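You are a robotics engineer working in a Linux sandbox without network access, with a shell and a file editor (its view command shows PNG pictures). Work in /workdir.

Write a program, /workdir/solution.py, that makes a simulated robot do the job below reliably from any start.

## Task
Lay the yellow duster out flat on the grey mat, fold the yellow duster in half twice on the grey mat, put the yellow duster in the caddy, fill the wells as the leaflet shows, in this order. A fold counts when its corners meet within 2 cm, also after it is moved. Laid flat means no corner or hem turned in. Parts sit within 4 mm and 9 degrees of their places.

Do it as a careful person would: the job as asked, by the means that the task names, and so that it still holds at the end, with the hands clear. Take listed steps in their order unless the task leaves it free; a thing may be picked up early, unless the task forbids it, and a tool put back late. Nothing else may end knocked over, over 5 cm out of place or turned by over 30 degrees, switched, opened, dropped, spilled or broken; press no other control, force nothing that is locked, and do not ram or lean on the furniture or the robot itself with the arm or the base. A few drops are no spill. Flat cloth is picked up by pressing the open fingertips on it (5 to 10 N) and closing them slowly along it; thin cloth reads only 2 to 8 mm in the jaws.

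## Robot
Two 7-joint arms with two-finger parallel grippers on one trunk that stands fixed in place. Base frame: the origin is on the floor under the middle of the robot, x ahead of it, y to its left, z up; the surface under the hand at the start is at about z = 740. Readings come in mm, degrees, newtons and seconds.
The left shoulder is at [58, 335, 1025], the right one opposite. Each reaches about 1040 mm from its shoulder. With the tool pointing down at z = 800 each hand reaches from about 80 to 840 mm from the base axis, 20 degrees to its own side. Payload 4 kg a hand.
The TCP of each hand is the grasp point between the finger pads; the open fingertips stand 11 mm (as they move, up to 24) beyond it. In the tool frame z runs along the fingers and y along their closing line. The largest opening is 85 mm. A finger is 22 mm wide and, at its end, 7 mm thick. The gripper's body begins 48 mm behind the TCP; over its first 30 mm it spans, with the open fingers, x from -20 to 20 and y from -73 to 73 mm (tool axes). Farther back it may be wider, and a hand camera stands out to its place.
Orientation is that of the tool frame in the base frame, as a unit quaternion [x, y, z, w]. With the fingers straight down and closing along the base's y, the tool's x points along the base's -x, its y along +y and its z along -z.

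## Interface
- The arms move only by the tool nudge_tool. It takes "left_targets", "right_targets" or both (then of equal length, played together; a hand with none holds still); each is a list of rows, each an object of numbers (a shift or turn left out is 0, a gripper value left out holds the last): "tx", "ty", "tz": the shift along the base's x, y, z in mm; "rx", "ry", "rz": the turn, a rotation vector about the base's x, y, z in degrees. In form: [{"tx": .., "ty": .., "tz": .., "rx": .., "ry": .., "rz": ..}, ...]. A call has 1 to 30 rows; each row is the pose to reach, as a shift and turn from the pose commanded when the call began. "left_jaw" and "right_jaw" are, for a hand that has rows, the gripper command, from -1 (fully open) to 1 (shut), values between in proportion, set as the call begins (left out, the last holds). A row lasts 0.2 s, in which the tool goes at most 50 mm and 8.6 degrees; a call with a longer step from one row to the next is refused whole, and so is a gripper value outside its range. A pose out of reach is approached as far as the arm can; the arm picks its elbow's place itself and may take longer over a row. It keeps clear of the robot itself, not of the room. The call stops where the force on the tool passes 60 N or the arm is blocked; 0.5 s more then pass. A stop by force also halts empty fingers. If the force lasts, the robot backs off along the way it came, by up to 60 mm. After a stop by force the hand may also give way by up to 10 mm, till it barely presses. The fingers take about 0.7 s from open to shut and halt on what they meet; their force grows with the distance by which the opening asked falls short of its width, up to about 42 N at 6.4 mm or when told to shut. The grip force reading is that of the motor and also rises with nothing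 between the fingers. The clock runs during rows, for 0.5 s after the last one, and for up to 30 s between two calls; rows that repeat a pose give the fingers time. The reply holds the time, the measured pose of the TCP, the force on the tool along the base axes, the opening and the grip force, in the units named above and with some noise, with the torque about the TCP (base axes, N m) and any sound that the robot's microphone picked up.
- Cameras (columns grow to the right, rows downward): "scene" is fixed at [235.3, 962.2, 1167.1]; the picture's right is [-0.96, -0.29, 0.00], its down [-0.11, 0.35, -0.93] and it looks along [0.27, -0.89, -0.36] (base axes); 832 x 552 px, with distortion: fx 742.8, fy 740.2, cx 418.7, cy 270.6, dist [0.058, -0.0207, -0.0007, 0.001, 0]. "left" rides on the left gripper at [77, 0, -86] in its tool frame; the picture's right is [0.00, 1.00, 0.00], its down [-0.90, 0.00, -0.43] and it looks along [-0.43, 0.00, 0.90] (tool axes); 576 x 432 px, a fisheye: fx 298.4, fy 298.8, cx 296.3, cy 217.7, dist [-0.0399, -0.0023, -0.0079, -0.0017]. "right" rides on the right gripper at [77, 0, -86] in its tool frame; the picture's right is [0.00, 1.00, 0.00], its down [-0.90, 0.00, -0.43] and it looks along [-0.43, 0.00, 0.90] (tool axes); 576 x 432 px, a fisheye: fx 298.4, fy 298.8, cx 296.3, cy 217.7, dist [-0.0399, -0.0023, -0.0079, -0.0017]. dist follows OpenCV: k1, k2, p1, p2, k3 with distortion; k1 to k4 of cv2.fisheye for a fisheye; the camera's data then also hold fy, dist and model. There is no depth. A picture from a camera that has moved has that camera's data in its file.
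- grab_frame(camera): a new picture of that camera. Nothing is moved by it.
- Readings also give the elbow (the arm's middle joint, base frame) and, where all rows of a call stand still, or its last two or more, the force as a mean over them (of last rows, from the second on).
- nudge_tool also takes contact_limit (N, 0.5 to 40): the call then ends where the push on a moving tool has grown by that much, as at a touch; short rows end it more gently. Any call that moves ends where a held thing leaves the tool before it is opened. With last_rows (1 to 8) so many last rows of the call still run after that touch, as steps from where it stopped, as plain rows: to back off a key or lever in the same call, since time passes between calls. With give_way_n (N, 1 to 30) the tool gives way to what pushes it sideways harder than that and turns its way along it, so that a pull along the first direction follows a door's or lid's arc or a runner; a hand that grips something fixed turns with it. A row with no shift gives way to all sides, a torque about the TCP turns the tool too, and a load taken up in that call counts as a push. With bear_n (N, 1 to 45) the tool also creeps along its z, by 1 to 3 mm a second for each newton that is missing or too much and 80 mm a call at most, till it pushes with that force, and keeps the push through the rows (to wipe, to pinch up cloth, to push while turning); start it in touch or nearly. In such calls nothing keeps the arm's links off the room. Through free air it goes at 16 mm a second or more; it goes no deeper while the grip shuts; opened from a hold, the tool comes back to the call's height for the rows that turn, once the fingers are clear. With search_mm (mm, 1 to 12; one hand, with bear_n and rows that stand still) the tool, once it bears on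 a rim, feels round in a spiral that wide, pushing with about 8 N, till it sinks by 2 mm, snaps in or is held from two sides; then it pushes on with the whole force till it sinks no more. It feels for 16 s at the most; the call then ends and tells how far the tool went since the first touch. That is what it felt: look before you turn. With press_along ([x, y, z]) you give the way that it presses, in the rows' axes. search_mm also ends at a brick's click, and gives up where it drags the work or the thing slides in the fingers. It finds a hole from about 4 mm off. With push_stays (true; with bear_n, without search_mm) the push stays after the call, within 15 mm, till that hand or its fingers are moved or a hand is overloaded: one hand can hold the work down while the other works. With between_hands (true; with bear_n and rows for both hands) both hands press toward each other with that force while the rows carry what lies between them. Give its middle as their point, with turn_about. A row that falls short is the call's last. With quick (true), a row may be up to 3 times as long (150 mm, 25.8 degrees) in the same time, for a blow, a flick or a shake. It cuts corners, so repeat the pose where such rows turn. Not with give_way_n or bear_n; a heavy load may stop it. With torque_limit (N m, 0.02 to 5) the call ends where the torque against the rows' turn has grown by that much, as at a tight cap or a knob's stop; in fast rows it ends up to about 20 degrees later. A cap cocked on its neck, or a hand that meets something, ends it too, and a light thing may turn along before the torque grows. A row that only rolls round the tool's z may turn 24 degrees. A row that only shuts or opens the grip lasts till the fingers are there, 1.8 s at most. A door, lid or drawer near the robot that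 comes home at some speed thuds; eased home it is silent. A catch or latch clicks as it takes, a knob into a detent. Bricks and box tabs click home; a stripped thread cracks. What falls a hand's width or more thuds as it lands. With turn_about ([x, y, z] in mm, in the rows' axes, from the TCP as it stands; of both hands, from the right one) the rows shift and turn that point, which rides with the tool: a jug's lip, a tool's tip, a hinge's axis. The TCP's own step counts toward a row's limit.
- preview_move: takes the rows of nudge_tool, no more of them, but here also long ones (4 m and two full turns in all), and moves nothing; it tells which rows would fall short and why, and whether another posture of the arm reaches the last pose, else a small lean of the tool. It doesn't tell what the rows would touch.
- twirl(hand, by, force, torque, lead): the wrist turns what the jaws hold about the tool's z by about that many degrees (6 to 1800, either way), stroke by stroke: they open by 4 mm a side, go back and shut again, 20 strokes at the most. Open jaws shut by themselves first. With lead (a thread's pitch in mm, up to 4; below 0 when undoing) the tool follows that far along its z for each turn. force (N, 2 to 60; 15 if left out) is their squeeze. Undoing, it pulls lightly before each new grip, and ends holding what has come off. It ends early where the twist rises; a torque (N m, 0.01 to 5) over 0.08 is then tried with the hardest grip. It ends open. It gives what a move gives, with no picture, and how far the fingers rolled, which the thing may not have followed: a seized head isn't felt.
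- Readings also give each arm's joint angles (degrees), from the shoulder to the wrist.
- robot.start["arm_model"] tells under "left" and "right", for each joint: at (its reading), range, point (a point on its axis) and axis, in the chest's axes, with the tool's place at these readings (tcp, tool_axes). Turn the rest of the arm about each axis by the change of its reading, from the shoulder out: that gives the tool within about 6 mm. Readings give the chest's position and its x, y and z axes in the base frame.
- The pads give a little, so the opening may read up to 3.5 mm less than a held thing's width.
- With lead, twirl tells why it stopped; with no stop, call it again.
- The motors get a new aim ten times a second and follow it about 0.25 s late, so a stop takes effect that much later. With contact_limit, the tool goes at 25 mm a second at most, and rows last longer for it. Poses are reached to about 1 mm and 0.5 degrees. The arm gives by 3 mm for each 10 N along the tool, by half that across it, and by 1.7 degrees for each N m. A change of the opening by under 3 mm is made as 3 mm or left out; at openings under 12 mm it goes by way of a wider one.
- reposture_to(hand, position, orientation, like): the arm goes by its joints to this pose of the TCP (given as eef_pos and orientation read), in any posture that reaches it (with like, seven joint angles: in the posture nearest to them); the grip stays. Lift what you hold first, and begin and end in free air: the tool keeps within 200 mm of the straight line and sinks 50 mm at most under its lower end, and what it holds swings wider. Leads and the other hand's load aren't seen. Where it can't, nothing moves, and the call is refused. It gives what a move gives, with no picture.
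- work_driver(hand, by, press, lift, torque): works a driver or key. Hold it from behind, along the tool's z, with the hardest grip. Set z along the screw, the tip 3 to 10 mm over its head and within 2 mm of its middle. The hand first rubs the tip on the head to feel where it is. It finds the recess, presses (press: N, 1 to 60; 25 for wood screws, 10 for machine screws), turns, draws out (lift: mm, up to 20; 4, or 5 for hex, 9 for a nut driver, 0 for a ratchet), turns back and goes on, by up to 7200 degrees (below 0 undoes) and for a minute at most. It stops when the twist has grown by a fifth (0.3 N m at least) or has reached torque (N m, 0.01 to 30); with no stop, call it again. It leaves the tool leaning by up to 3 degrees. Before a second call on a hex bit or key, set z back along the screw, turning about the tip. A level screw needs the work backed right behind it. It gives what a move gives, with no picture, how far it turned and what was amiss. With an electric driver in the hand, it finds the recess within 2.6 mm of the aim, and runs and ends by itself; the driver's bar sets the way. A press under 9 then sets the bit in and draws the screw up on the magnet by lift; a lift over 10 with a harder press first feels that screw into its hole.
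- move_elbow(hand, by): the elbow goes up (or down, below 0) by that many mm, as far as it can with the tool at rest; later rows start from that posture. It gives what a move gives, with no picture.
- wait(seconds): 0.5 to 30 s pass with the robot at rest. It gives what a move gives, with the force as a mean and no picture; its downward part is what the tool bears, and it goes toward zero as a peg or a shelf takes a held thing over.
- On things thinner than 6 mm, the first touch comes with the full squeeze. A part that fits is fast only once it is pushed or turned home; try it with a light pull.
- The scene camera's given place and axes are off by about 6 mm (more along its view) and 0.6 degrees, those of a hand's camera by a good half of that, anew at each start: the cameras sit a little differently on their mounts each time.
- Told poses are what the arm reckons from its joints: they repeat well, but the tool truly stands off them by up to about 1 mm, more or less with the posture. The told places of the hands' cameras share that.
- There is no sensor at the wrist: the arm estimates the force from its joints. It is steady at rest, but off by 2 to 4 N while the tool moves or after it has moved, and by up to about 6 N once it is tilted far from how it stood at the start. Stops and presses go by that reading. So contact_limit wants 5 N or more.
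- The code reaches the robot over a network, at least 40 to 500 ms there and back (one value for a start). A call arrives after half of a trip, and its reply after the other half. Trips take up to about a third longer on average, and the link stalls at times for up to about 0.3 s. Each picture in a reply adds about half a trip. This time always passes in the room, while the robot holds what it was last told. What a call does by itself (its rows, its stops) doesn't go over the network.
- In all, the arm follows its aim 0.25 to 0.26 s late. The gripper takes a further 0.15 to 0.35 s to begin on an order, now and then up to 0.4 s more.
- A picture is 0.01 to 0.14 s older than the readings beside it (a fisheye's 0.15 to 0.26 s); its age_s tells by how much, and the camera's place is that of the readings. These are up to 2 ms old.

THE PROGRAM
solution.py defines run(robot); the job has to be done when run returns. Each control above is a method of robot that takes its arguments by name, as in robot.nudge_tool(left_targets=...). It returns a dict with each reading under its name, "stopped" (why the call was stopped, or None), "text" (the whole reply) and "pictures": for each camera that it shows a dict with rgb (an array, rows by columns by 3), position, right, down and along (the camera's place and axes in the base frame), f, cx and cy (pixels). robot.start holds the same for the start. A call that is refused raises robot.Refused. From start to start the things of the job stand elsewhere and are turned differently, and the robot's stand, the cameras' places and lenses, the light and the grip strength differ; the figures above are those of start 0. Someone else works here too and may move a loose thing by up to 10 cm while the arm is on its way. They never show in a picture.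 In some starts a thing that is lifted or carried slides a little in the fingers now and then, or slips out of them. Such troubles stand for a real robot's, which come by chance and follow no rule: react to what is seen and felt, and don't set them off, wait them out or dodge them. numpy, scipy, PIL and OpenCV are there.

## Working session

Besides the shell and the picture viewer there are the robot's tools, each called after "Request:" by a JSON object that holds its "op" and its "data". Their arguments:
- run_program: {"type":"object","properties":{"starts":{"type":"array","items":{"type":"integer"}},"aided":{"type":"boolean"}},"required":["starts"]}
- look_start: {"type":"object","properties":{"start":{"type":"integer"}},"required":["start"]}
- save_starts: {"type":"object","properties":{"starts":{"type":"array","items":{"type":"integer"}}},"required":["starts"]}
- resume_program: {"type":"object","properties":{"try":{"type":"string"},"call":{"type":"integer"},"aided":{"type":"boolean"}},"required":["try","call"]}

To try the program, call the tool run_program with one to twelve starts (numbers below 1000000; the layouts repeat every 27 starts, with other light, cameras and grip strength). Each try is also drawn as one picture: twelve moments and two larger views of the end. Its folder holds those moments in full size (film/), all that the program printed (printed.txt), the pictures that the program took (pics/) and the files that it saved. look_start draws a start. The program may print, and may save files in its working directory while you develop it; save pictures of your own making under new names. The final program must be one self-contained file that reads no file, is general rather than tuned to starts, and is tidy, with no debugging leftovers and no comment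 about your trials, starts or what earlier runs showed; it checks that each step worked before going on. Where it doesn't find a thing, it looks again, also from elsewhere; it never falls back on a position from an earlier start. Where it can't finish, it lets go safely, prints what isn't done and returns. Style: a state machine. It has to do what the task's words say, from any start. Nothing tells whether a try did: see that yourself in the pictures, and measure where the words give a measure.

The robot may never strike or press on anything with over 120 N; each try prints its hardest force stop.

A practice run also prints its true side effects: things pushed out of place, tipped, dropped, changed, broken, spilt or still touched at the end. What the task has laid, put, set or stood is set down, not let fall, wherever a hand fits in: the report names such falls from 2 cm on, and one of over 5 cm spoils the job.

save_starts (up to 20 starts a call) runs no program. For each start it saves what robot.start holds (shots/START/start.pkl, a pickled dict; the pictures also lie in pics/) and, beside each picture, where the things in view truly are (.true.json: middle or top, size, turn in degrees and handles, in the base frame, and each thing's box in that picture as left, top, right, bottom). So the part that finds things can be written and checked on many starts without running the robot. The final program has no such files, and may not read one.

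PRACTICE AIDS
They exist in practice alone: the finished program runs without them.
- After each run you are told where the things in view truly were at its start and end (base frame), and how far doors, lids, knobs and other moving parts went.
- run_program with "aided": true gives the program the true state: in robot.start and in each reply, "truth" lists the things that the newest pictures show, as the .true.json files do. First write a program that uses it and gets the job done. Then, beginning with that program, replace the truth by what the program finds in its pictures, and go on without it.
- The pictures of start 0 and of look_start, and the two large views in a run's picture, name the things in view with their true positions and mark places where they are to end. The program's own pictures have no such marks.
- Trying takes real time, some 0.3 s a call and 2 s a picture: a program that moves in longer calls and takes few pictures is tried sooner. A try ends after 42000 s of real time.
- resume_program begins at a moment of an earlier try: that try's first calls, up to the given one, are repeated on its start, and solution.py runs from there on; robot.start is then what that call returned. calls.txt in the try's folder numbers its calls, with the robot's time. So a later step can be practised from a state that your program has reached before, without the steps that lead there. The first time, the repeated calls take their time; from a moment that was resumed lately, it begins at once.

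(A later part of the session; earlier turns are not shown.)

View /workdir/v/a.png

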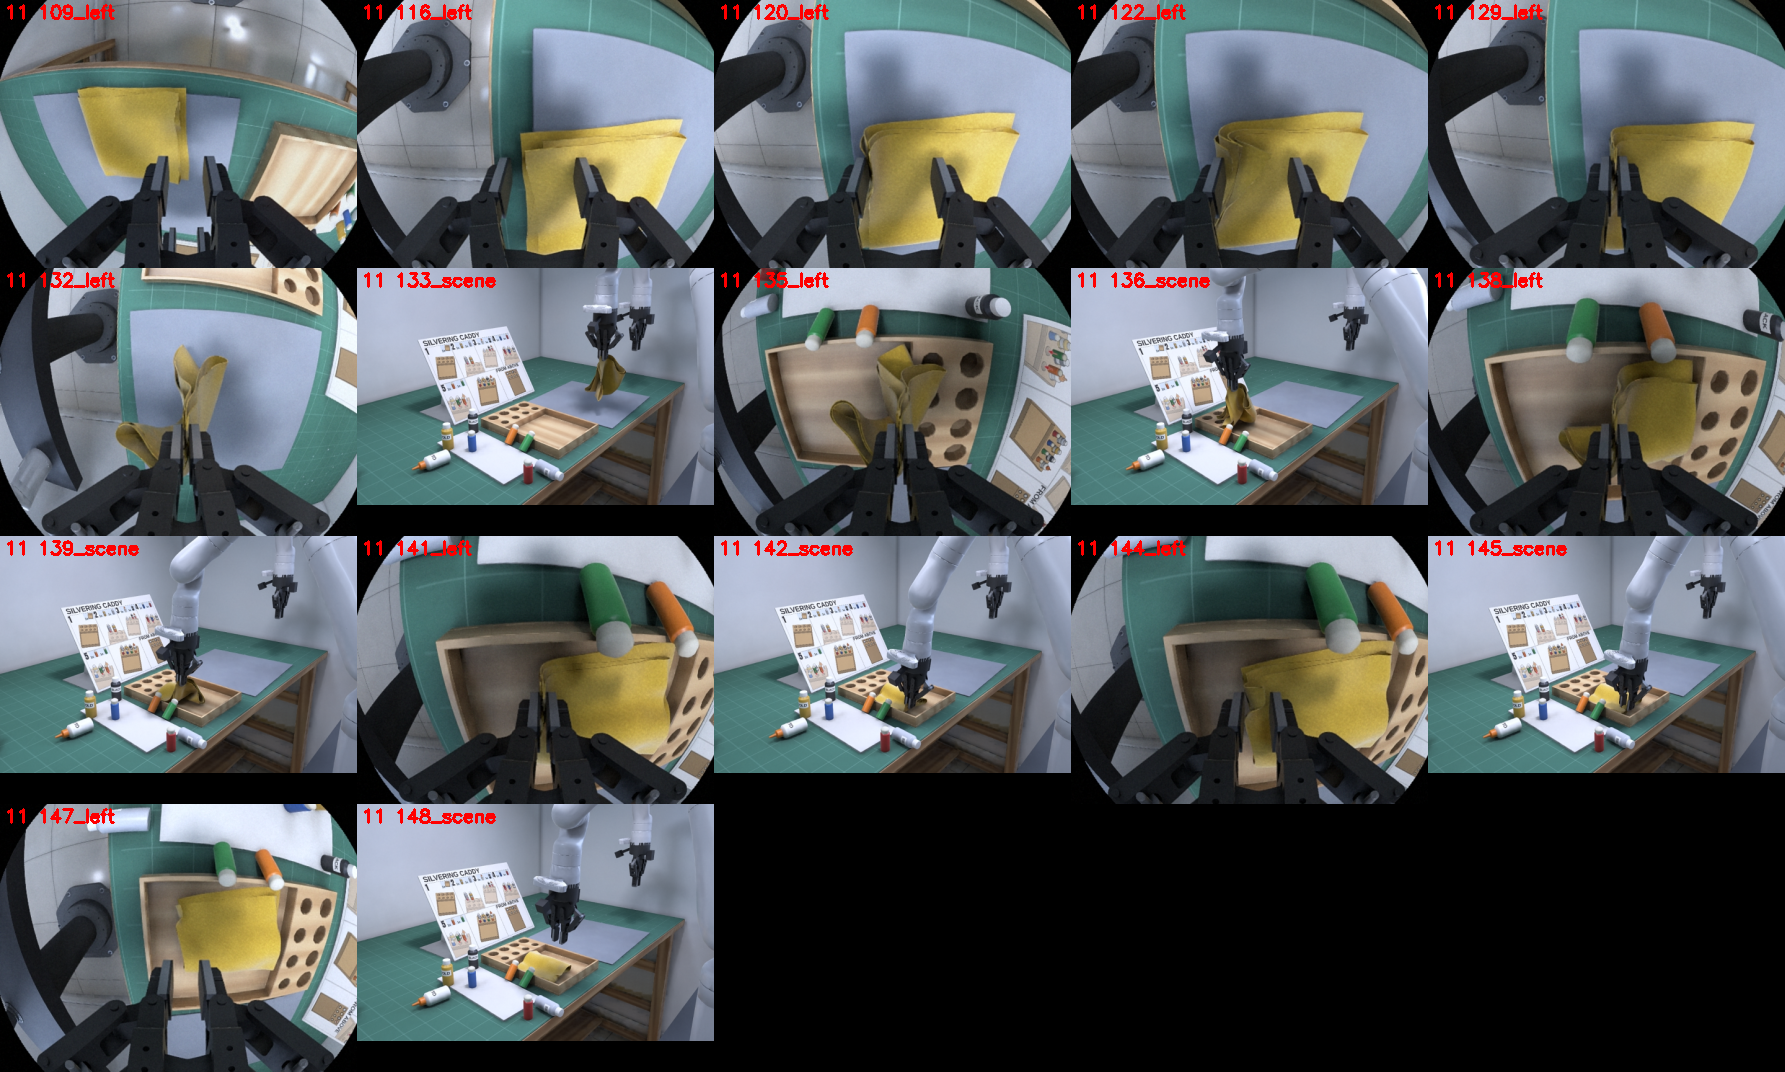

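```bash
cd /workdir; ls; ls runs | tail -8; cat solution.py; wc devlib.py
```

```text
__pycache__
crop.py
devlib.py
mont.py
pics
pics.py
pr.sh
runs
shots
solution.py
src
start0
truth.py
v
057_start11
058_start11
059_start11
060_start11
061_start11
062_start11
063_start11
064_start11
import sys; sys.path.insert(0,'/workdir')
from devlib import *
H=('left',)
def run(robot):
    b=Bot(robot); b.hold({'left':None},1); b.look('left')
    M,ex,ey,P,T=frame(b); C=rel(b)
    D=lambda v: dict(zip(SH,v))
    Y=D((113-24,-10)); yaw=D((270,90)); ly=D((-2,2))
    def at(x,z,w=44,l=10): 
        return {h:(lowedge(P(-180+x,Y[h],z-4),T(yaw[h],l,ly[h]),w,-ex),T(yaw[h],l,ly[h])) for h in H}
    travel(b,right=(P(-100,-200,200),T(180,0,0)))
    travel(b,**at(-14,90),jaws={h:44 for h in H}); b.go(**at(-14,-.3),step=8)
    for h in H: b.show(h); b.look(h)
    b.go(**at(-1,-.3),step=1.5)
    b.go(**{h:[at(2,4)[h],at(12,13)[h]] for h in H},step=1.5); b.look('left'); rel(b)
    b.go(**{h:[at(22,15)[h]] for h in H},step=1.5); b.look('left'); rel(b)
    for w,z,l in ((32,14,6),(20,12,2),(12,11,0),(0,11,0)):
        b.go(**at(22,z,w,l),step=3,turn=3,jaws={h:w for h in H})
    b.hold({h:0 for h in H},1)
    for h in H: b.show(h); b.look(h)
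    C=rel(b)
    def go(*S,**k):
        b.go(**{h:[s[h] for s in S] for h in H},**{'step':12,'turn':5,**k}); b.look('left'); b.look('scene'); b.duster()
        for h in H: b.show(h)
    at=lambda x,z: {h:(mid(P(x,Y[h],z),T(yaw[h],0,ly[h])),T(yaw[h],0,ly[h])) for h in H}
    go(at(-145,60),at(-100,130),at(-90,190))
    B=np.array([531,220,746.])
    def at(x,z,l=0): return {h:(mid(B+[x,Y[h]-40,z],T(yaw[h]-4,l,ly[h])),T(yaw[h]-4,l,ly[h])) for h in H}
    go(at(85,190),at(85,130),step=20)
    go(at(60,105),at(10,65,5))
    go(at(-35,25,8),at(-45,12,8))
    go(at(-53,12,8),jaws={h:18 for h in H},step=4)
    go(at(-64,18,5),at(-64,120,5))
  410  1407 22009 devlib.py
```

```bash
cd /workdir; cat devlib.py
```

```text
import numpy as np, time, cv2, json, pickle
from scipy.spatial.transform import Rotation as Rot, Slerp
UP=np.array([0,0,1.])
DOWN=np.diag([-1.,1,-1])
def unit(v): v=np.asarray(v,float); return v/np.linalg.norm(v)
def rot(axis,deg): return Rot.from_rotvec(unit(axis)*np.radians(deg)).as_matrix()
def hdir(deg): return np.array([np.cos(np.radians(deg)),np.sin(np.radians(deg)),0])
def tool(yaw=0,lean=0,toward=0):
    """yaw about vertical, fingers lean by `lean` toward heading"""
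    return rot(np.cross(hdir(toward),UP),lean)@rot(UP,yaw)@DOWN
def jaw(w): return float(np.clip(1-2*w/85,-1,1))
class Cam:
    def __init__(s,p):
        s.pos=np.array(p['position'],float)
        R=np.array([p['right'],p['down'],p['along']],float).T
        u,_,vt=np.linalg.svd(R); s.R=u@vt
        s.f=np.array([p['f'],p['fy']]); s.c=np.array([p['cx'],p['cy']]); s.k=np.array(p['dist']); s.fish=p['model']=='fisheye'
        s.rgb=p.get('rgb')
    def project(s,P):
        q=(np.asarray(P,float)-s.pos)@s.R
        if s.fish:
            r=np.hypot(q[...,0],q[...,1])+1e-9; t=np.arctan2(r,q[...,2]); t2=t*t; k=s.k
            d=t*(1+t2*(k[0]+t2*(k[1]+t2*(k[2]+t2*k[3]))))
            d=np.where(t>1.35,9,d)
            return q[...,:2]*(d/r)[...,None]*s.f+s.c
        x=q[...,0]/q[...,2]; y=q[...,1]/q[...,2]; r2=x*x+y*y; k=s.k
        g=1+r2*(k[0]+r2*(k[1]+r2*k[4]))
        return np.stack([x*g+2*k[2]*x*y+k[3]*(r2+2*x*x),y*g+k[2]*(r2+2*y*y)+2*k[3]*x*y],-1)*s.f+s.c
    def ortho(s,x0,x1,y0,y1,z,step=1.):
        X,Y=np.meshgrid(np.arange(x1,x0,-step),np.arange(y1,y0,-step),indexing='ij')
        uv=s.project(np.stack([X,Y,np.full(X.shape,float(z))],-1)).astype(np.float32)
        return cv2.remap(s.rgb,uv[...,0],uv[...,1],cv2.INTER_LINEAR)
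def loadcam(path):
    p=json.load(open(path+'.json')); p['rgb']=cv2.imread(path+'.png')[...,::-1].copy(); return Cam(p)
class Bot:
    def __init__(s,robot):
        s.robot=robot; s.r=robot.start; s.truth={}; s.note(robot.start); s.n=0
    def note(s,r):
        if 'left_eef_pos' in r: s.r=r
        for t in r.get('truth') or []:
            s.truth[t['name']+('_top' if 'top' in t else '')]=t
        s.n=getattr(s,'n',0)+1
        return r
    def pose(s,h): return np.array(s.r[h+'_eef_pos']),Rot.from_quat(s.r[h+'_orientation']).as_matrix()
    def look(s,c):
        r=s.note(s.robot.grab_frame(camera=c)); return Cam(r['pictures'][c])
    def show(s,h,tag=''):
        r=s.r; print(s.n,tag,h,'t',r['time'],'p',r[h+'_eef_pos'],'F',r[h+'_wrist_force'],'w',r[h+'_width'],'g',r[h+'_grip_force'],'q',r[h+'_joint angles'],r['stopped'] or '')
    def play(s,paths,jaws=None,**kw):
        n=max(len(v) for v in paths.values())
        for k in range(0,n,30):
            a={}
            for h,v in paths.items():
                v=v+[v[-1]]*(n-len(v))
                p0,R0=s.pose(h); rows=[]; prev=np.zeros(3)
                for p,R in v[k:k+30]:
                    w=Rot.from_matrix(R@R0.T).as_rotvec(degrees=True); nw=np.linalg.norm(w)
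                    if nw>90 and w@prev<0: w=w*(1-360/nw)
                    prev=w
                    rows.append(dict(zip(('tx','ty','tz','rx','ry','rz'),map(float,[*(p-p0),*w]))))
                a[h+'_targets']=rows
                if jaws and h in jaws and k==0: a[h+'_jaw']=jaw(jaws[h])
            r=s.note(s.robot.nudge_tool(**a,**kw))
            if r['stopped']: break
        return r
    def go(s,step=40,turn=7.5,jaws=None,left=None,right=None,**kw):
        goals={h:(g if isinstance(g,list) else [g]) for h,g in (('left',left),('right',right)) if g is not None}
        cur={h:s.pose(h) for h in goals}; paths={h:[] for h in goals}
        for i in range(len(next(iter(goals.values())))):
            seg={}
            for h,g in goals.items():
                p,R=g[i]; p=np.asarray(p,float); R=cur[h][1] if R is None else R
                seg[h]=(p,R,Rot.from_matrix(R@cur[h][1].T).as_rotvec())
            n=max(max(np.linalg.norm(v[0]-cur[h][0])/step,np.degrees(np.linalg.norm(v[2]))/turn) for h,v in seg.items())
            n=max(1,int(np.ceil(n)))
            for h,(p,R,w) in seg.items():
                for k in range(1,n+1):
                    paths[h].append((cur[h][0]+(p-cur[h][0])*k/n,Rot.from_rotvec(w*k/n).as_matrix()@cur[h][1]))
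                cur[h]=(p,R)
        return s.play(paths,jaws,**kw)
    def hold(s,jaws,n=3,**kw):
        a={}
        for h,w in jaws.items():
            a[h+'_targets']=[{'tz':0.}]*n
            if w is not None: a[h+'_jaw']=jaw(w)
        return s.note(s.robot.nudge_tool(**a,**kw))
    def duster(s):
        d=s.truth['yellow duster']; print('   duster',d.get('own_corners'),'open',d.get('lies_open'),'top',d['top_z']); return np.array(d['own_corners'])
class Arm:
    def __init__(s,start,h):
        m=start['arm_model'][h]; o=np.array(start['chest position'])
        s.q0=np.array(m['at']); s.lim=np.array(m['range']); s.pt=np.array(m['point'])+o
        s.ax=np.array([unit(a) for a in m['axis']]); s.p0=np.array(m['tcp'])+o; s.R0=np.array(m['tool_axes']).T
    def fk(s,q):
        R=np.eye(3); t=np.zeros(3); P=[]; A=[]
        Rs=Rot.from_rotvec(s.ax*np.radians(q-s.q0)[:,None]).as_matrix()
        for i in range(7):
            P.append(R@s.pt[i]+t); A.append(R@s.ax[i])
            t=t+R@(s.pt[i]-Rs[i]@s.pt[i]); R=R@Rs[i]
        return R@s.p0+t,R@s.R0,np.array(P),np.array(A)
    def ik(s,p,R,q,iters=40):
        q=np.array(q,float); mid=s.lim.mean(1); half=(s.lim[:,1]-s.lim[:,0])/2
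        for _ in range(iters):
            p1,R1,P,A=s.fk(q)
            e=np.r_[(p-p1)/300,Rot.from_matrix(R@R1.T).as_rotvec()]
            J=np.c_[np.cross(A,p1-P)/300,A].T
            Ji=J.T@np.linalg.inv(J@J.T+1e-3*np.eye(6))
            n=np.linalg.svd(J)[2][-1]
            g=-((q-mid)/half)**3
            d=np.degrees(Ji@e)+n*(n@g)*20
            q=np.clip(q+d*min(1,20/max(1e-9,abs(d).max())),s.lim[:,0],s.lim[:,1])
        p1,R1,P,A=s.fk(q)
        return q,np.linalg.norm(p-p1)+5*np.degrees(Rot.from_matrix(R@R1.T).magnitude())
def heading(v): return np.degrees(np.arctan2(v[1],v[0]))
def wrap(a,lo=-180): return (a-lo)%360+lo
def pinch(b,goals,w0=25,F=7,**kw):
    """goals: hand -> (tip point on surface, R)"""
    def at(dz): return {h:(g-R[:,2]*23+UP*dz,R) for h,(g,R) in goals.items()}
    a,c=at(40),at(9)
    b.go(**{h:[a[h],c[h]] for h in goals},jaws={h:w0 for h in goals})
    b.hold({h:None for h in goals},4,bear_n=F,press_along=[0,0,-1])
    for h in goals: b.show(h,'bear')
    b.hold({h:0 for h in goals},2,bear_n=F,press_along=[0,0,-1])
    for h in goals: b.show(h,'close')
def tiplen(w): return np.interp(w,[0,25,35,45,60,85],[24.2,24,23.1,22,18.8,11])
def press(b,hands,F=7):
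    for k in range(4):
        b.hold({h:None for h in hands},3,bear_n=F,press_along=[0,0,-1])
        if all(b.r[h+'_wrist_force'][2]>F-2.5 for h in hands): break
def pinch(b,goals,w0=35,F=7,**kw):
    def at(dz): return {h:(g-R[:,2]*tiplen(w0)+UP*dz,R) for h,(g,R) in goals.items()}
    a,c=at(40),at(2)
    b.go(**{h:[a[h],c[h]] for h in goals},jaws={h:w0 for h in goals})
    press(b,goals,F)
    for h in goals: b.show(h,'bear')
    b.hold({h:0 for h in goals},2,bear_n=F,press_along=[0,0,-1])
    for h in goals: b.show(h,'close')
SH={'left':np.array([60,335,1025.]),'right':np.array([60,-335,1025.])}
def minlean(h,g,t,lim=715):
    for lean in range(0,66,2):
        w=g-333*(hdir(t)*np.sin(np.radians(lean))-UP*np.cos(np.radians(lean)))
        if np.linalg.norm(w-SH[h])<lim: break
    return lean
def tcp(g,R,w):
    """TCP such that the lowest fingertip edge is at g"""
    s=R[2,0]; side=-np.clip(s*8,-1,1)*11
    return g-R[:,2]*tiplen(w)-R[:,0]*side
def pinch(b,goals,w0=38,F=7,**kw):
    def at(dz): return {h:(tcp(g,R,w0)+UP*dz,R) for h,(g,R) in goals.items()}
    a,c=at(40),at(2)
    b.go(**{h:[a[h],c[h]] for h in goals},jaws={h:w0 for h in goals})
    press(b,goals,F)
    for h in goals: b.show(h,'bear')
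    b.hold({h:0 for h in goals},2,bear_n=F,press_along=[0,0,-1])
    for h in goals: b.show(h,'close')
def slerp(A,B,t): return Rot.from_rotvec(t*Rot.from_matrix(B@A.T).as_rotvec()).as_matrix()@A
def split(R):
    z=R[:,2]; ax=np.cross(-UP,z); s=np.linalg.norm(ax); lean=np.arctan2(s,-z[2])
    w=ax/s*lean if s>1e-9 else np.zeros(3)
    T=Rot.from_rotvec(-w).as_matrix()@R
    return w,heading(-T[:,0])
def join(w,yaw): return Rot.from_rotvec(w).as_matrix()@rot(UP,yaw)@DOWN
def bearing(h,p,R): return heading(p-310*R[:,2]-SH[h])
def wound(b,h):
    p,R=b.pose(h); q=b.r[h+'_joint angles']; tw=q[6]+q[4]*np.cos(np.radians(q[5]))
    est=bearing(h,p,R)+180+(tw if h=='right' else -tw)
    return wrap(split(R)[1],est-180)
def travel(b,jaws=None,step=45,turn=8,**goals):
    goals={h:(g if isinstance(g,list) else [g]) for h,g in goals.items()}
    cur={h:(b.pose(h)[0],split(b.pose(h)[1])[0],wound(b,h)) for h in goals}; paths={h:[] for h in goals}
    for i in range(len(next(iter(goals.values())))):
        nxt={}
        for h,g in goals.items():
            p,R=g[i]; p=np.asarray(p,float)
            if R is None: nxt[h]=(p,cur[h][1],cur[h][2])
            else:
                w,y=split(R); nxt[h]=(p,w,wrap(y,bearing(h,p,R)))
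        n=max(max(np.linalg.norm(nxt[h][0]-cur[h][0])/step,np.hypot(np.degrees(np.linalg.norm(nxt[h][1]-cur[h][1])),nxt[h][2]-cur[h][2])/turn*1.1) for h in goals)
        n=max(1,int(np.ceil(n)))
        for h in goals:
            for k in range(1,n+1):
                p,w,y=[a+(c-a)*k/n for a,c in zip(cur[h],nxt[h])]
                paths[h].append((p,join(w,y)))
        cur=nxt
    r=b.play(paths,jaws)
    for h in goals:
        err=np.linalg.norm(b.pose(h)[0]-paths[h][-1][0])
        if err>4: print('SHORT',h,err,r['stopped'],r[h+'_joint angles'])
    return r
def view(b,M,tag=''):
    travel(b,left=(np.array([M[0]-20,M[1]+10,1010]),tool(0,10,0)),right=(np.array([M[0]-100,M[1]-270,950]),tool(0)))
    c=b.look('left'); print(tag,end=''); return b.duster()
def touch(b,goals,w=38,F=5):
    def at(dz): return {h:(tcp(g,R,w)+UP*dz,R) for h,(g,R) in goals.items()}
    a,c=at(50),at(2)
    travel(b,**{h:a[h] for h in goals},jaws={h:w for h in goals})
    b.go(**{h:c[h] for h in goals})
    press(b,goals,F)
def drag(b,shifts,F=5,n=4):
    a={h+'_targets':[dict(tx=float(d[0]*k/n),ty=float(d[1]*k/n)) for k in range(1,n+1)] for h,d in shifts.items()}
    return b.note(b.robot.nudge_tool(**a,bear_n=F,press_along=[0,0,-1]))
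def rise(b,hands,dz=50):
    b.go(**{h:(b.pose(h)[0]+UP*dz,None) for h in hands})
YAW={'left':0,'right':180}
def view(b,M,tag=''):
    travel(b,left=(np.array([M[0]-70,M[1]+10,1030]),tool(0,4,0)),right=(np.array([M[0]-60,M[1]-270,950]),tool(180)))
    c=b.look('left'); print(tag,end=''); return b.duster()
def fold1(b,M,C,l0=(12,12),l1=(12,45),ie=8,ic=28,H=100,over=0,zend=6):
    ex=unit((C[0]+C[1]-C[2]-C[3])*[1,1,0]); ey=np.cross(UP,ex); yw=heading(ex)
    g={'left':C[1]-ex*ie-ey*ic,'right':C[0]-ex*ie+ey*ic}
    t={'left':C[2]+ex*(ie-over)-ey*(ic+15),'right':C[3]+ex*(ie-over)+ey*(ic+15)}
    for h in SH: g[h][2]=745; t[h][2]=745+zend
    l0=dict(zip(SH,l0)); l1=dict(zip(SH,l1))
    travel(b,**{h:(g[h]+UP*80,tool(yw+YAW[h],l0[h],yw)) for h in SH})
    pinch(b,{h:(g[h],tool(yw+YAW[h],l0[h],yw)) for h in SH})
    P={h:[] for h in SH}
    for u in np.linspace(0,1,17)[1:]:
        s=(1-np.cos(np.pi*u))/2; z=H*np.sin(np.pi*u)
        for h in SH:
            Rt=tool(yw+YAW[h],l0[h]+(l1[h]-l0[h])*u,yw); P[h].append((tcp(g[h]+(t[h]-g[h])*s+UP*z,Rt,0),Rt))
    b.go(**{h:P[h][:9] for h in SH},step=20); b.look('scene')
    b.go(**{h:P[h][9:] for h in SH},step=20); b.look('scene'); b.look('left'); b.look('right'); b.duster()
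    for h in SH: b.show(h,'laid')
    b.hold({'left':38,'right':38},3); b.look('left'); b.duster()
    b.go(**{h:(b.pose(h)[0]-ex*10+UP*25,None) for h in SH})
    rise(b,SH)
    b.look('scene')
    return view(b,M,'folded')
def tcp(g,R,w):
    """TCP such that the lowest fingertip edge is at g"""
    s=R[2,0]; side=-np.clip(s*8,-1,1)*11
    return g-R[:,2]*tiplen(w)-R[:,0]*side
def fold1b(b,M,C,s0=(30,0),l1=(45,20),ie=(24,12),ic=16,H=100,over=(0,0),zend=5):
    ex=unit((C[0]+C[1]-C[2]-C[3])*[1,1,0]); ey=np.cross(UP,ex); yw=heading(ex)
    D=lambda v: dict(zip(SH,v)); s0,l1,ie,over=D(s0),D(l1),D(ie),D(over); sg=D((1,-1))
    K=D((1,0)); T=D((2,3))
    R0={h:tool(yw+90,s0[h],yw-90*sg[h]) for h in SH}
    R1={h:tool(yw+90,l1[h],yw) for h in SH}
    g={h:C[K[h]]-ex*ie[h]-ey*ic*sg[h] for h in SH}
    t={h:C[T[h]]+ex*(ie[h]+19-over[h])-ey*ic*sg[h] for h in SH}
    for h in SH: g[h][2]=745; t[h][2]=745+zend+7*np.sin(np.radians(l1[h]))
    travel(b,**{h:(g[h]+UP*80,R0[h]) for h in SH})
    pinch(b,{h:(g[h],R0[h]) for h in SH})
    b.look('left'); b.look('right')
    P={h:[] for h in SH}
    for u in np.linspace(0,1,17)[1:]:
        s=(1-np.cos(np.pi*u))/2; z=H*np.sin(np.pi*u)
        for h in SH:
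            Rt=slerp(R0[h],R1[h],u); P[h].append((tcp(g[h]+(t[h]-g[h])*s+UP*z,Rt,0),Rt))
    b.go(**{h:P[h][:9] for h in SH},step=20); b.look('scene')
    b.go(**{h:P[h][9:] for h in SH},step=20); b.look('left'); b.look('right'); b.duster()
    for h in SH: b.show(h,'laid')
    b.hold({'left':20,'right':20},3); b.look('left'); b.duster()
    b.go(**{h:(b.pose(h)[0]-R1[h][:,2]*30-ex*15,None) for h in SH},step=15)
    rise(b,SH)
    b.look('scene')
    return view(b,M,'folded')
def mid(g,R,w=0): return g-R[:,2]*tiplen(w)
def unpinch(b,outs,F=7,w=40):
    press(b,outs,F)
    a={h+'_targets':[dict(tx=float(d[0]*k),ty=float(d[1]*k)) for k in (.3,.7,1,1)] for h,d in outs.items()}
    b.note(b.robot.nudge_tool(**a,**{h+'_jaw':jaw(w) for h in outs},bear_n=F,press_along=[0,0,-1]))
    for h in outs: b.show(h,'open')
def foldz(b,M,C,ie=28,ic=16,xe=-120):
    ex=unit((C[0]+C[1]-C[2]-C[3])*[1,1,0]); ey=np.cross(UP,ex); yw=heading(ex)
    D=lambda v: dict(zip(SH,v)); sg=D((1,-1)); K=D((2,3)); T=D((1,0))
    R=lambda h,l=0: tool(yw+180-90*sg[h],l,yw+180)
    g={h:C[K[h]]+ex*ie-ey*ic*sg[h] for h in SH}
    for h in SH: g[h][2]=745
    travel(b,**{h:(g[h]+UP*80,R(h)) for h in SH})
    pinch(b,{h:(g[h],R(h)) for h in SH})
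    M=M.copy(); M[2]=745; L=302-ie-19
    at=lambda h,x,z,l=0: (mid(M+ex*(xe+x)+ey*sg[h]*(151-ic-2)+UP*z,R(h,l)),R(h,l))
    b.go(**{h:[at(h,-10,100),at(h,-10,L+18)] for h in SH},step=20); b.look('scene'); b.duster()
    b.go(**{h:[at(h,0,L+5),at(h,185,L-160)] for h in SH},step=15); b.look('scene'); b.look('left'); b.look('right'); C=b.duster()
    t={h:C[T[h]]+ex*(ie+19)-ey*ic*sg[h] for h in SH}
    for h in SH: t[h][2]=746
    fin=lambda h,x,z,l: (mid(t[h]+ex*x+UP*z,R(h,l)),R(h,l))
    b.go(**{h:[fin(h,60,75,10),fin(h,2,24,25),fin(h,3,9,20),fin(h,3,3,0)] for h in SH},step=15,turn=5)
    b.look('left'); b.look('right'); b.duster()
    unpinch(b,{h:-ex*19 for h in SH})
    b.look('left'); b.look('right'); b.duster()
    rise(b,SH)
    b.look('scene')
    return view(b,M,'folded')
def unpinch(b,outs,F=9,w=40):
    press(b,outs,F)
    a={h+'_targets':[dict(tx=float(d[0]*k),ty=float(d[1]*k),tz=-1.5*k) for k in (.3,.7,1,1)] for h,d in outs.items()}
    b.note(b.robot.nudge_tool(**a,**{h+'_jaw':jaw(w) for h in outs},bear_n=F,press_along=[0,0,-1]))
    for h in outs: b.show(h,'open')
def view1(b,M,tag=''):
    travel(b,left=(np.array([M[0]-30,M[1]+10,950]),tool(180)))
    c=b.look('left'); print(tag,end=''); return b.duster()
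def fold2(b,M,C,ie=30,ye=100,w0=40,F=8):
    ey=unit((C[1]+C[2]-C[0]-C[3])*[1,1,0]); ex=np.cross(ey,UP); yw=heading(ex); h='left'
    R=lambda l=0: tool(yw+180,l,yw+90)
    g=(C[1]+C[2])/2+ex*68-ey*ie; g[2]=746
    travel(b,left=(g+UP*80,R()))
    pinch(b,{h:(g,R())},w0,F); b.look('left')
    M=M.copy(); M[2]=745; L=302-ie-w0/2; M=M+ex*((g-M)@ex)
    at=lambda y,z,l=0: (mid(M+ey*(ye-y)+UP*z,R(l)),R(l))
    b.go(left=[at(-10,100),at(-10,L+22)],step=20); b.look('scene'); b.duster(); b.show(h)
    b.go(left=[at(0,L+8),at(185,L-160)],step=15); b.look('scene'); b.look('left'); C=b.duster()
    t=(C[0]+C[3])/2+ex*68-ey*(ie+w0/2); t[2]=749
    fin=lambda y,z,l: (mid(t-ey*y+UP*z,R(l)),R(l))
    b.go(left=[fin(60,75,10),fin(2,28,25),fin(3,11,20),fin(3,3,0)],step=15,turn=5)
    b.look('left'); b.look('scene'); b.duster()
    unpinch(b,{h:ey*w0/2},w=w0+2)
    b.look('left'); b.duster()
    rise(b,[h])
    b.look('scene')
    return view1(b,M,'folded')
def pinch2(b,h,E,out,R,d1=16,d2=10,w0=52,F=8):
    """E: point on the end hem; out: outward direction"""
    touch(b,{h:(E-out*(8+w0/2+3),R)},w0,6)
    drag(b,{h:-out*d1},6); b.show(h,'drag')
    rise(b,[h],12); b.look(h); b.duster()
    p=tcp(E-out*(2+7+w0/2),R,w0)
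    b.go(**{h:[(p+UP*12,R),(p+UP*2,R)]})
    press(b,[h],F); b.show(h,'bear')
    drag(b,{h:-out*d2},F); b.look(h)
    b.hold({h:0},2,bear_n=F,press_along=[0,0,-1]); b.show(h,'close'); b.look(h); b.duster()
def solve(A,h,p,R,sw=0.):
    """joint angles with the elbow up (swivel sw)"""
    S=A.pt[1]; W=p-309.5*R[:,2]; d=np.linalg.norm(W-S); u=(W-S)/d; a,f=420.8,314.3; d=np.clip(d,200,a+f-1)
    sg=-1 if h=='left' else 1
    al=np.arccos((a*a+d*d-f*f)/(2*a*d)); e=rot(u,sw+1e-9)@unit(UP-u*u[2]); up=u*np.cos(al)+e*np.sin(al)
    q=np.array([sg*heading(up),np.degrees(np.arccos(up[2])),0,180-np.degrees(np.arccos((a*a+f*f-d*d)/(2*a*f))),0,0,0])
    _,_,P,X=A.fk(q); f0=X[4]-X[2]*(X[4]@X[2]); f1=u-X[2]*(u@X[2])
    q[2]=np.degrees(np.arctan2(np.cross(f0,f1)@X[2],f0@f1))
    _,R0,P,X=A.fk(q); F=np.c_[np.cross(X[5],X[4]),X[5],X[4]]
    import warnings
    with warnings.catch_warnings():
        warnings.simplefilter('ignore'); w=Rot.from_matrix(F.T@R@R0.T@F).as_euler('ZYZ',degrees=True)
    if abs(w[0])>90: w=np.array([w[0]+180,-w[1],w[2]+180])
    q[4:]=wrap(w); q[6]*=np.sign(X[6]@X[4]); return q
def repo(b,h,p,R,sw=0):
    if not hasattr(b,'arm'):
        st=pickle.load(open('/workdir/shots/11/start.pkl','rb')); b.arm={k:Arm(st,k) for k in SH}
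    q=solve(b.arm[h],h,p,R,sw); t=b.r['time']
    try:
        b.note(b.robot.reposture_to(hand=h,position=[float(v) for v in p],orientation=[float(v) for v in Rot.from_matrix(R).as_quat()],like=[float(v) for v in q]))
        print('repo',h,'dt %.1f'%(b.r['time']-t),q.round(),b.r[h+'_joint angles'],b.r['stopped'])
    except Exception as e: print('repo refused',h,q.round(),e)
def pinch2(b,h,E,out,R,d1=16,d2=10,w0=52,F=8):
    """E: point on the end hem; out: outward direction"""
    p=tcp(E-out*(8+w0/2+3),R,w0)
    b.go(**{h:[(p+UP*30,R),(p+UP*2,R)]},jaws={h:w0}); press(b,[h],6)
    drag(b,{h:-out*d1},6); b.show(h,'drag')
    rise(b,[h],12); b.look(h); b.duster()
    p=tcp(E-out*(2+7+w0/2),R,w0)
    b.go(**{h:[(p+UP*12,R),(p+UP*2,R)]})
    press(b,[h],F); b.show(h,'bear')
    drag(b,{h:-out*d2},F); b.look(h)
    b.hold({h:0},2,bear_n=F,press_along=[0,0,-1]); b.show(h,'close'); b.look(h); b.duster()
def padedge(p,R,w,out):
    """TCP that puts the tip edge of the pad lying toward `out` at p"""
    y=R[:,1]*np.sign(R[:,1]@out); return p-R[:,2]*tiplen(w)-y*w/2
def squeeze(b,h,w,shift,F=7):
    a={h+'_targets':[dict(tx=float(shift[0]*k),ty=float(shift[1]*k)) for k in (.5,1,1)],h+'_jaw':jaw(w)}
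    b.note(b.robot.nudge_tool(**a,bear_n=F,press_along=[0,0,-1])); b.show(h,'sq %d'%w)
def matframe(b):
    t=b.truth['grey mat']; M=np.array(t['centre']); M[2]=744; yw=wrap(t['yaw']+90); return M,hdir(yw),hdir(yw+90),yw
def rel(b):
    M,ex,ey,_=matframe(b); d=b.truth['yellow duster']; C=np.array(d['own_corners'])
    print('   rel',[[round(float(v)) for v in ((c-M)@ex,(c-M)@ey,c[2]-744)] for c in C],'top',d['top_z']-744,'open',d['lies_open']); return C
def scoop(b,h,E,inw,yaw,lam=10,w=40,path=((1,None),(3.5,1),(8,6),(12,12),(17,18)),look=True):
    R=tool(yaw,lam,heading(inw)); off=np.zeros(3); z0=-4+7*np.sin(np.radians(lam))
    at=lambda y,z,w=w: (padedge(E+inw*y+UP*z,R,w,-inw)+off,R)
    travel(b,**{h:at(-11,60)},jaws={h:w})
    b.go(**{h:at(-11,0)}); press(b,[h],4); b.show(h)
    dz=b.pose(h)[0][2]-at(-11,z0)[0][2]; print('dz',dz); off[2]=dz+1.2
    b.go(**{h:[at(-11,z0+1),at(-9,z0)]},step=2)
    for y,z in path:
        b.go(**{h:at(y,z0 if z is None else z)},step=1.5)
        if look: b.look(h); rel(b)
    for w in (26,12,0):
        b.go(**{h:at(y,z,w)},step=3,jaws={h:w})
    b.show(h); b.look(h); rel(b)
def gather(b,goals,w0=46,F=7,step=4.5):
    touch(b,goals,w0,F)
    for w in np.linspace(w0,13,int(round((w0-13)/step))+1)[1:]:
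        b.hold({h:w for h in goals},1,bear_n=F,press_along=[0,0,-1])
    b.go(**{h:(b.pose(h)[0]+UP*1.2,None) for h in goals}); t=b.r['time']
    b.hold({h:0 for h in goals},1)
    print('gather dt %.1f'%(b.r['time']-t),[(b.r[h+'_width'],b.r[h+'_grip_force'],b.r[h+'_wrist_force'][2],b.r[h+'_eef_pos'][2]) for h in goals])
def scoop(b,h,E,inw,R,lam,w=44,deep=(14,17),back=13):
    z0=-4+7*np.sin(np.radians(lam))
    at=lambda x,z,w=w: {h:(padedge(E+inw*x+UP*(z+z0),R,w,-inw),R)}
    travel(b,**at(-back,45),jaws={h:w}); b.go(**at(-back,-.8),step=8); b.show(h); b.look(h)
    b.go(**at(0,-.5),step=1.5); b.go(**{h:[at(3,3.5)[h],at(*deep)[h]]},step=1.5); b.look(h); rel(b)
    for w in (28,14,0):
        b.go(**at(deep[0]+2,deep[1],w),step=3,jaws={h:w})
    b.show(h); b.look(h); assert b.r[h+'_width']>1.8
    return rel(b)
def roll(b,h,C,ex,ey,yw,over=0):
    p,R0=b.pose(h); g=p+R0[:,2]*24; g[2]=745; R=lambda l: tool(yw+180,l,yw-90)
    e=((C[1]+C[2])-(C[0]+C[3]))/2; D=((C[1]+C[2])/2-g)@ey+over; dx=e@ex; print('D',D,dx)
    at=lambda y,z,l: (mid(g+ey*y+ex*dx*y/D+UP*z,R(l)),R(l))
    for P in ([at(12,26,12),at(30,32,32),at(70,34,40),at(120,30,35)],[at(D-60,26,20),at(D-20,14,12),at(D-15,7,10)]):
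        b.go(right=P,step=10,turn=5); b.look(h); rel(b); b.show(h)
    b.go(right=[at(D-10,7,10)],jaws={h:14},step=4); b.look(h); rel(b)
    b.go(right=[at(D+6,7,10),at(D+8,60,10)],step=8,turn=5); b.look(h); return rel(b)
def frame(b):
    M,ex,ey,yw=matframe(b)
    return M,ex,ey,(lambda x,y,z=0: M+ex*x+ey*y+UP*z),(lambda yaw,lx,ly: join(np.radians(-lx*ey+ly*ex),yw+yaw))
def lowedge(p,R,w,out):
    """TCP that puts the outer pad's edge over p with the finger's lowest point at p's height"""
    q=padedge(p,R,w,out); y=R[:,1]*np.sign(R[:,1]@out)
    return q+UP*(max(0,-7*y[2])+11*abs(R[2,0]))
```

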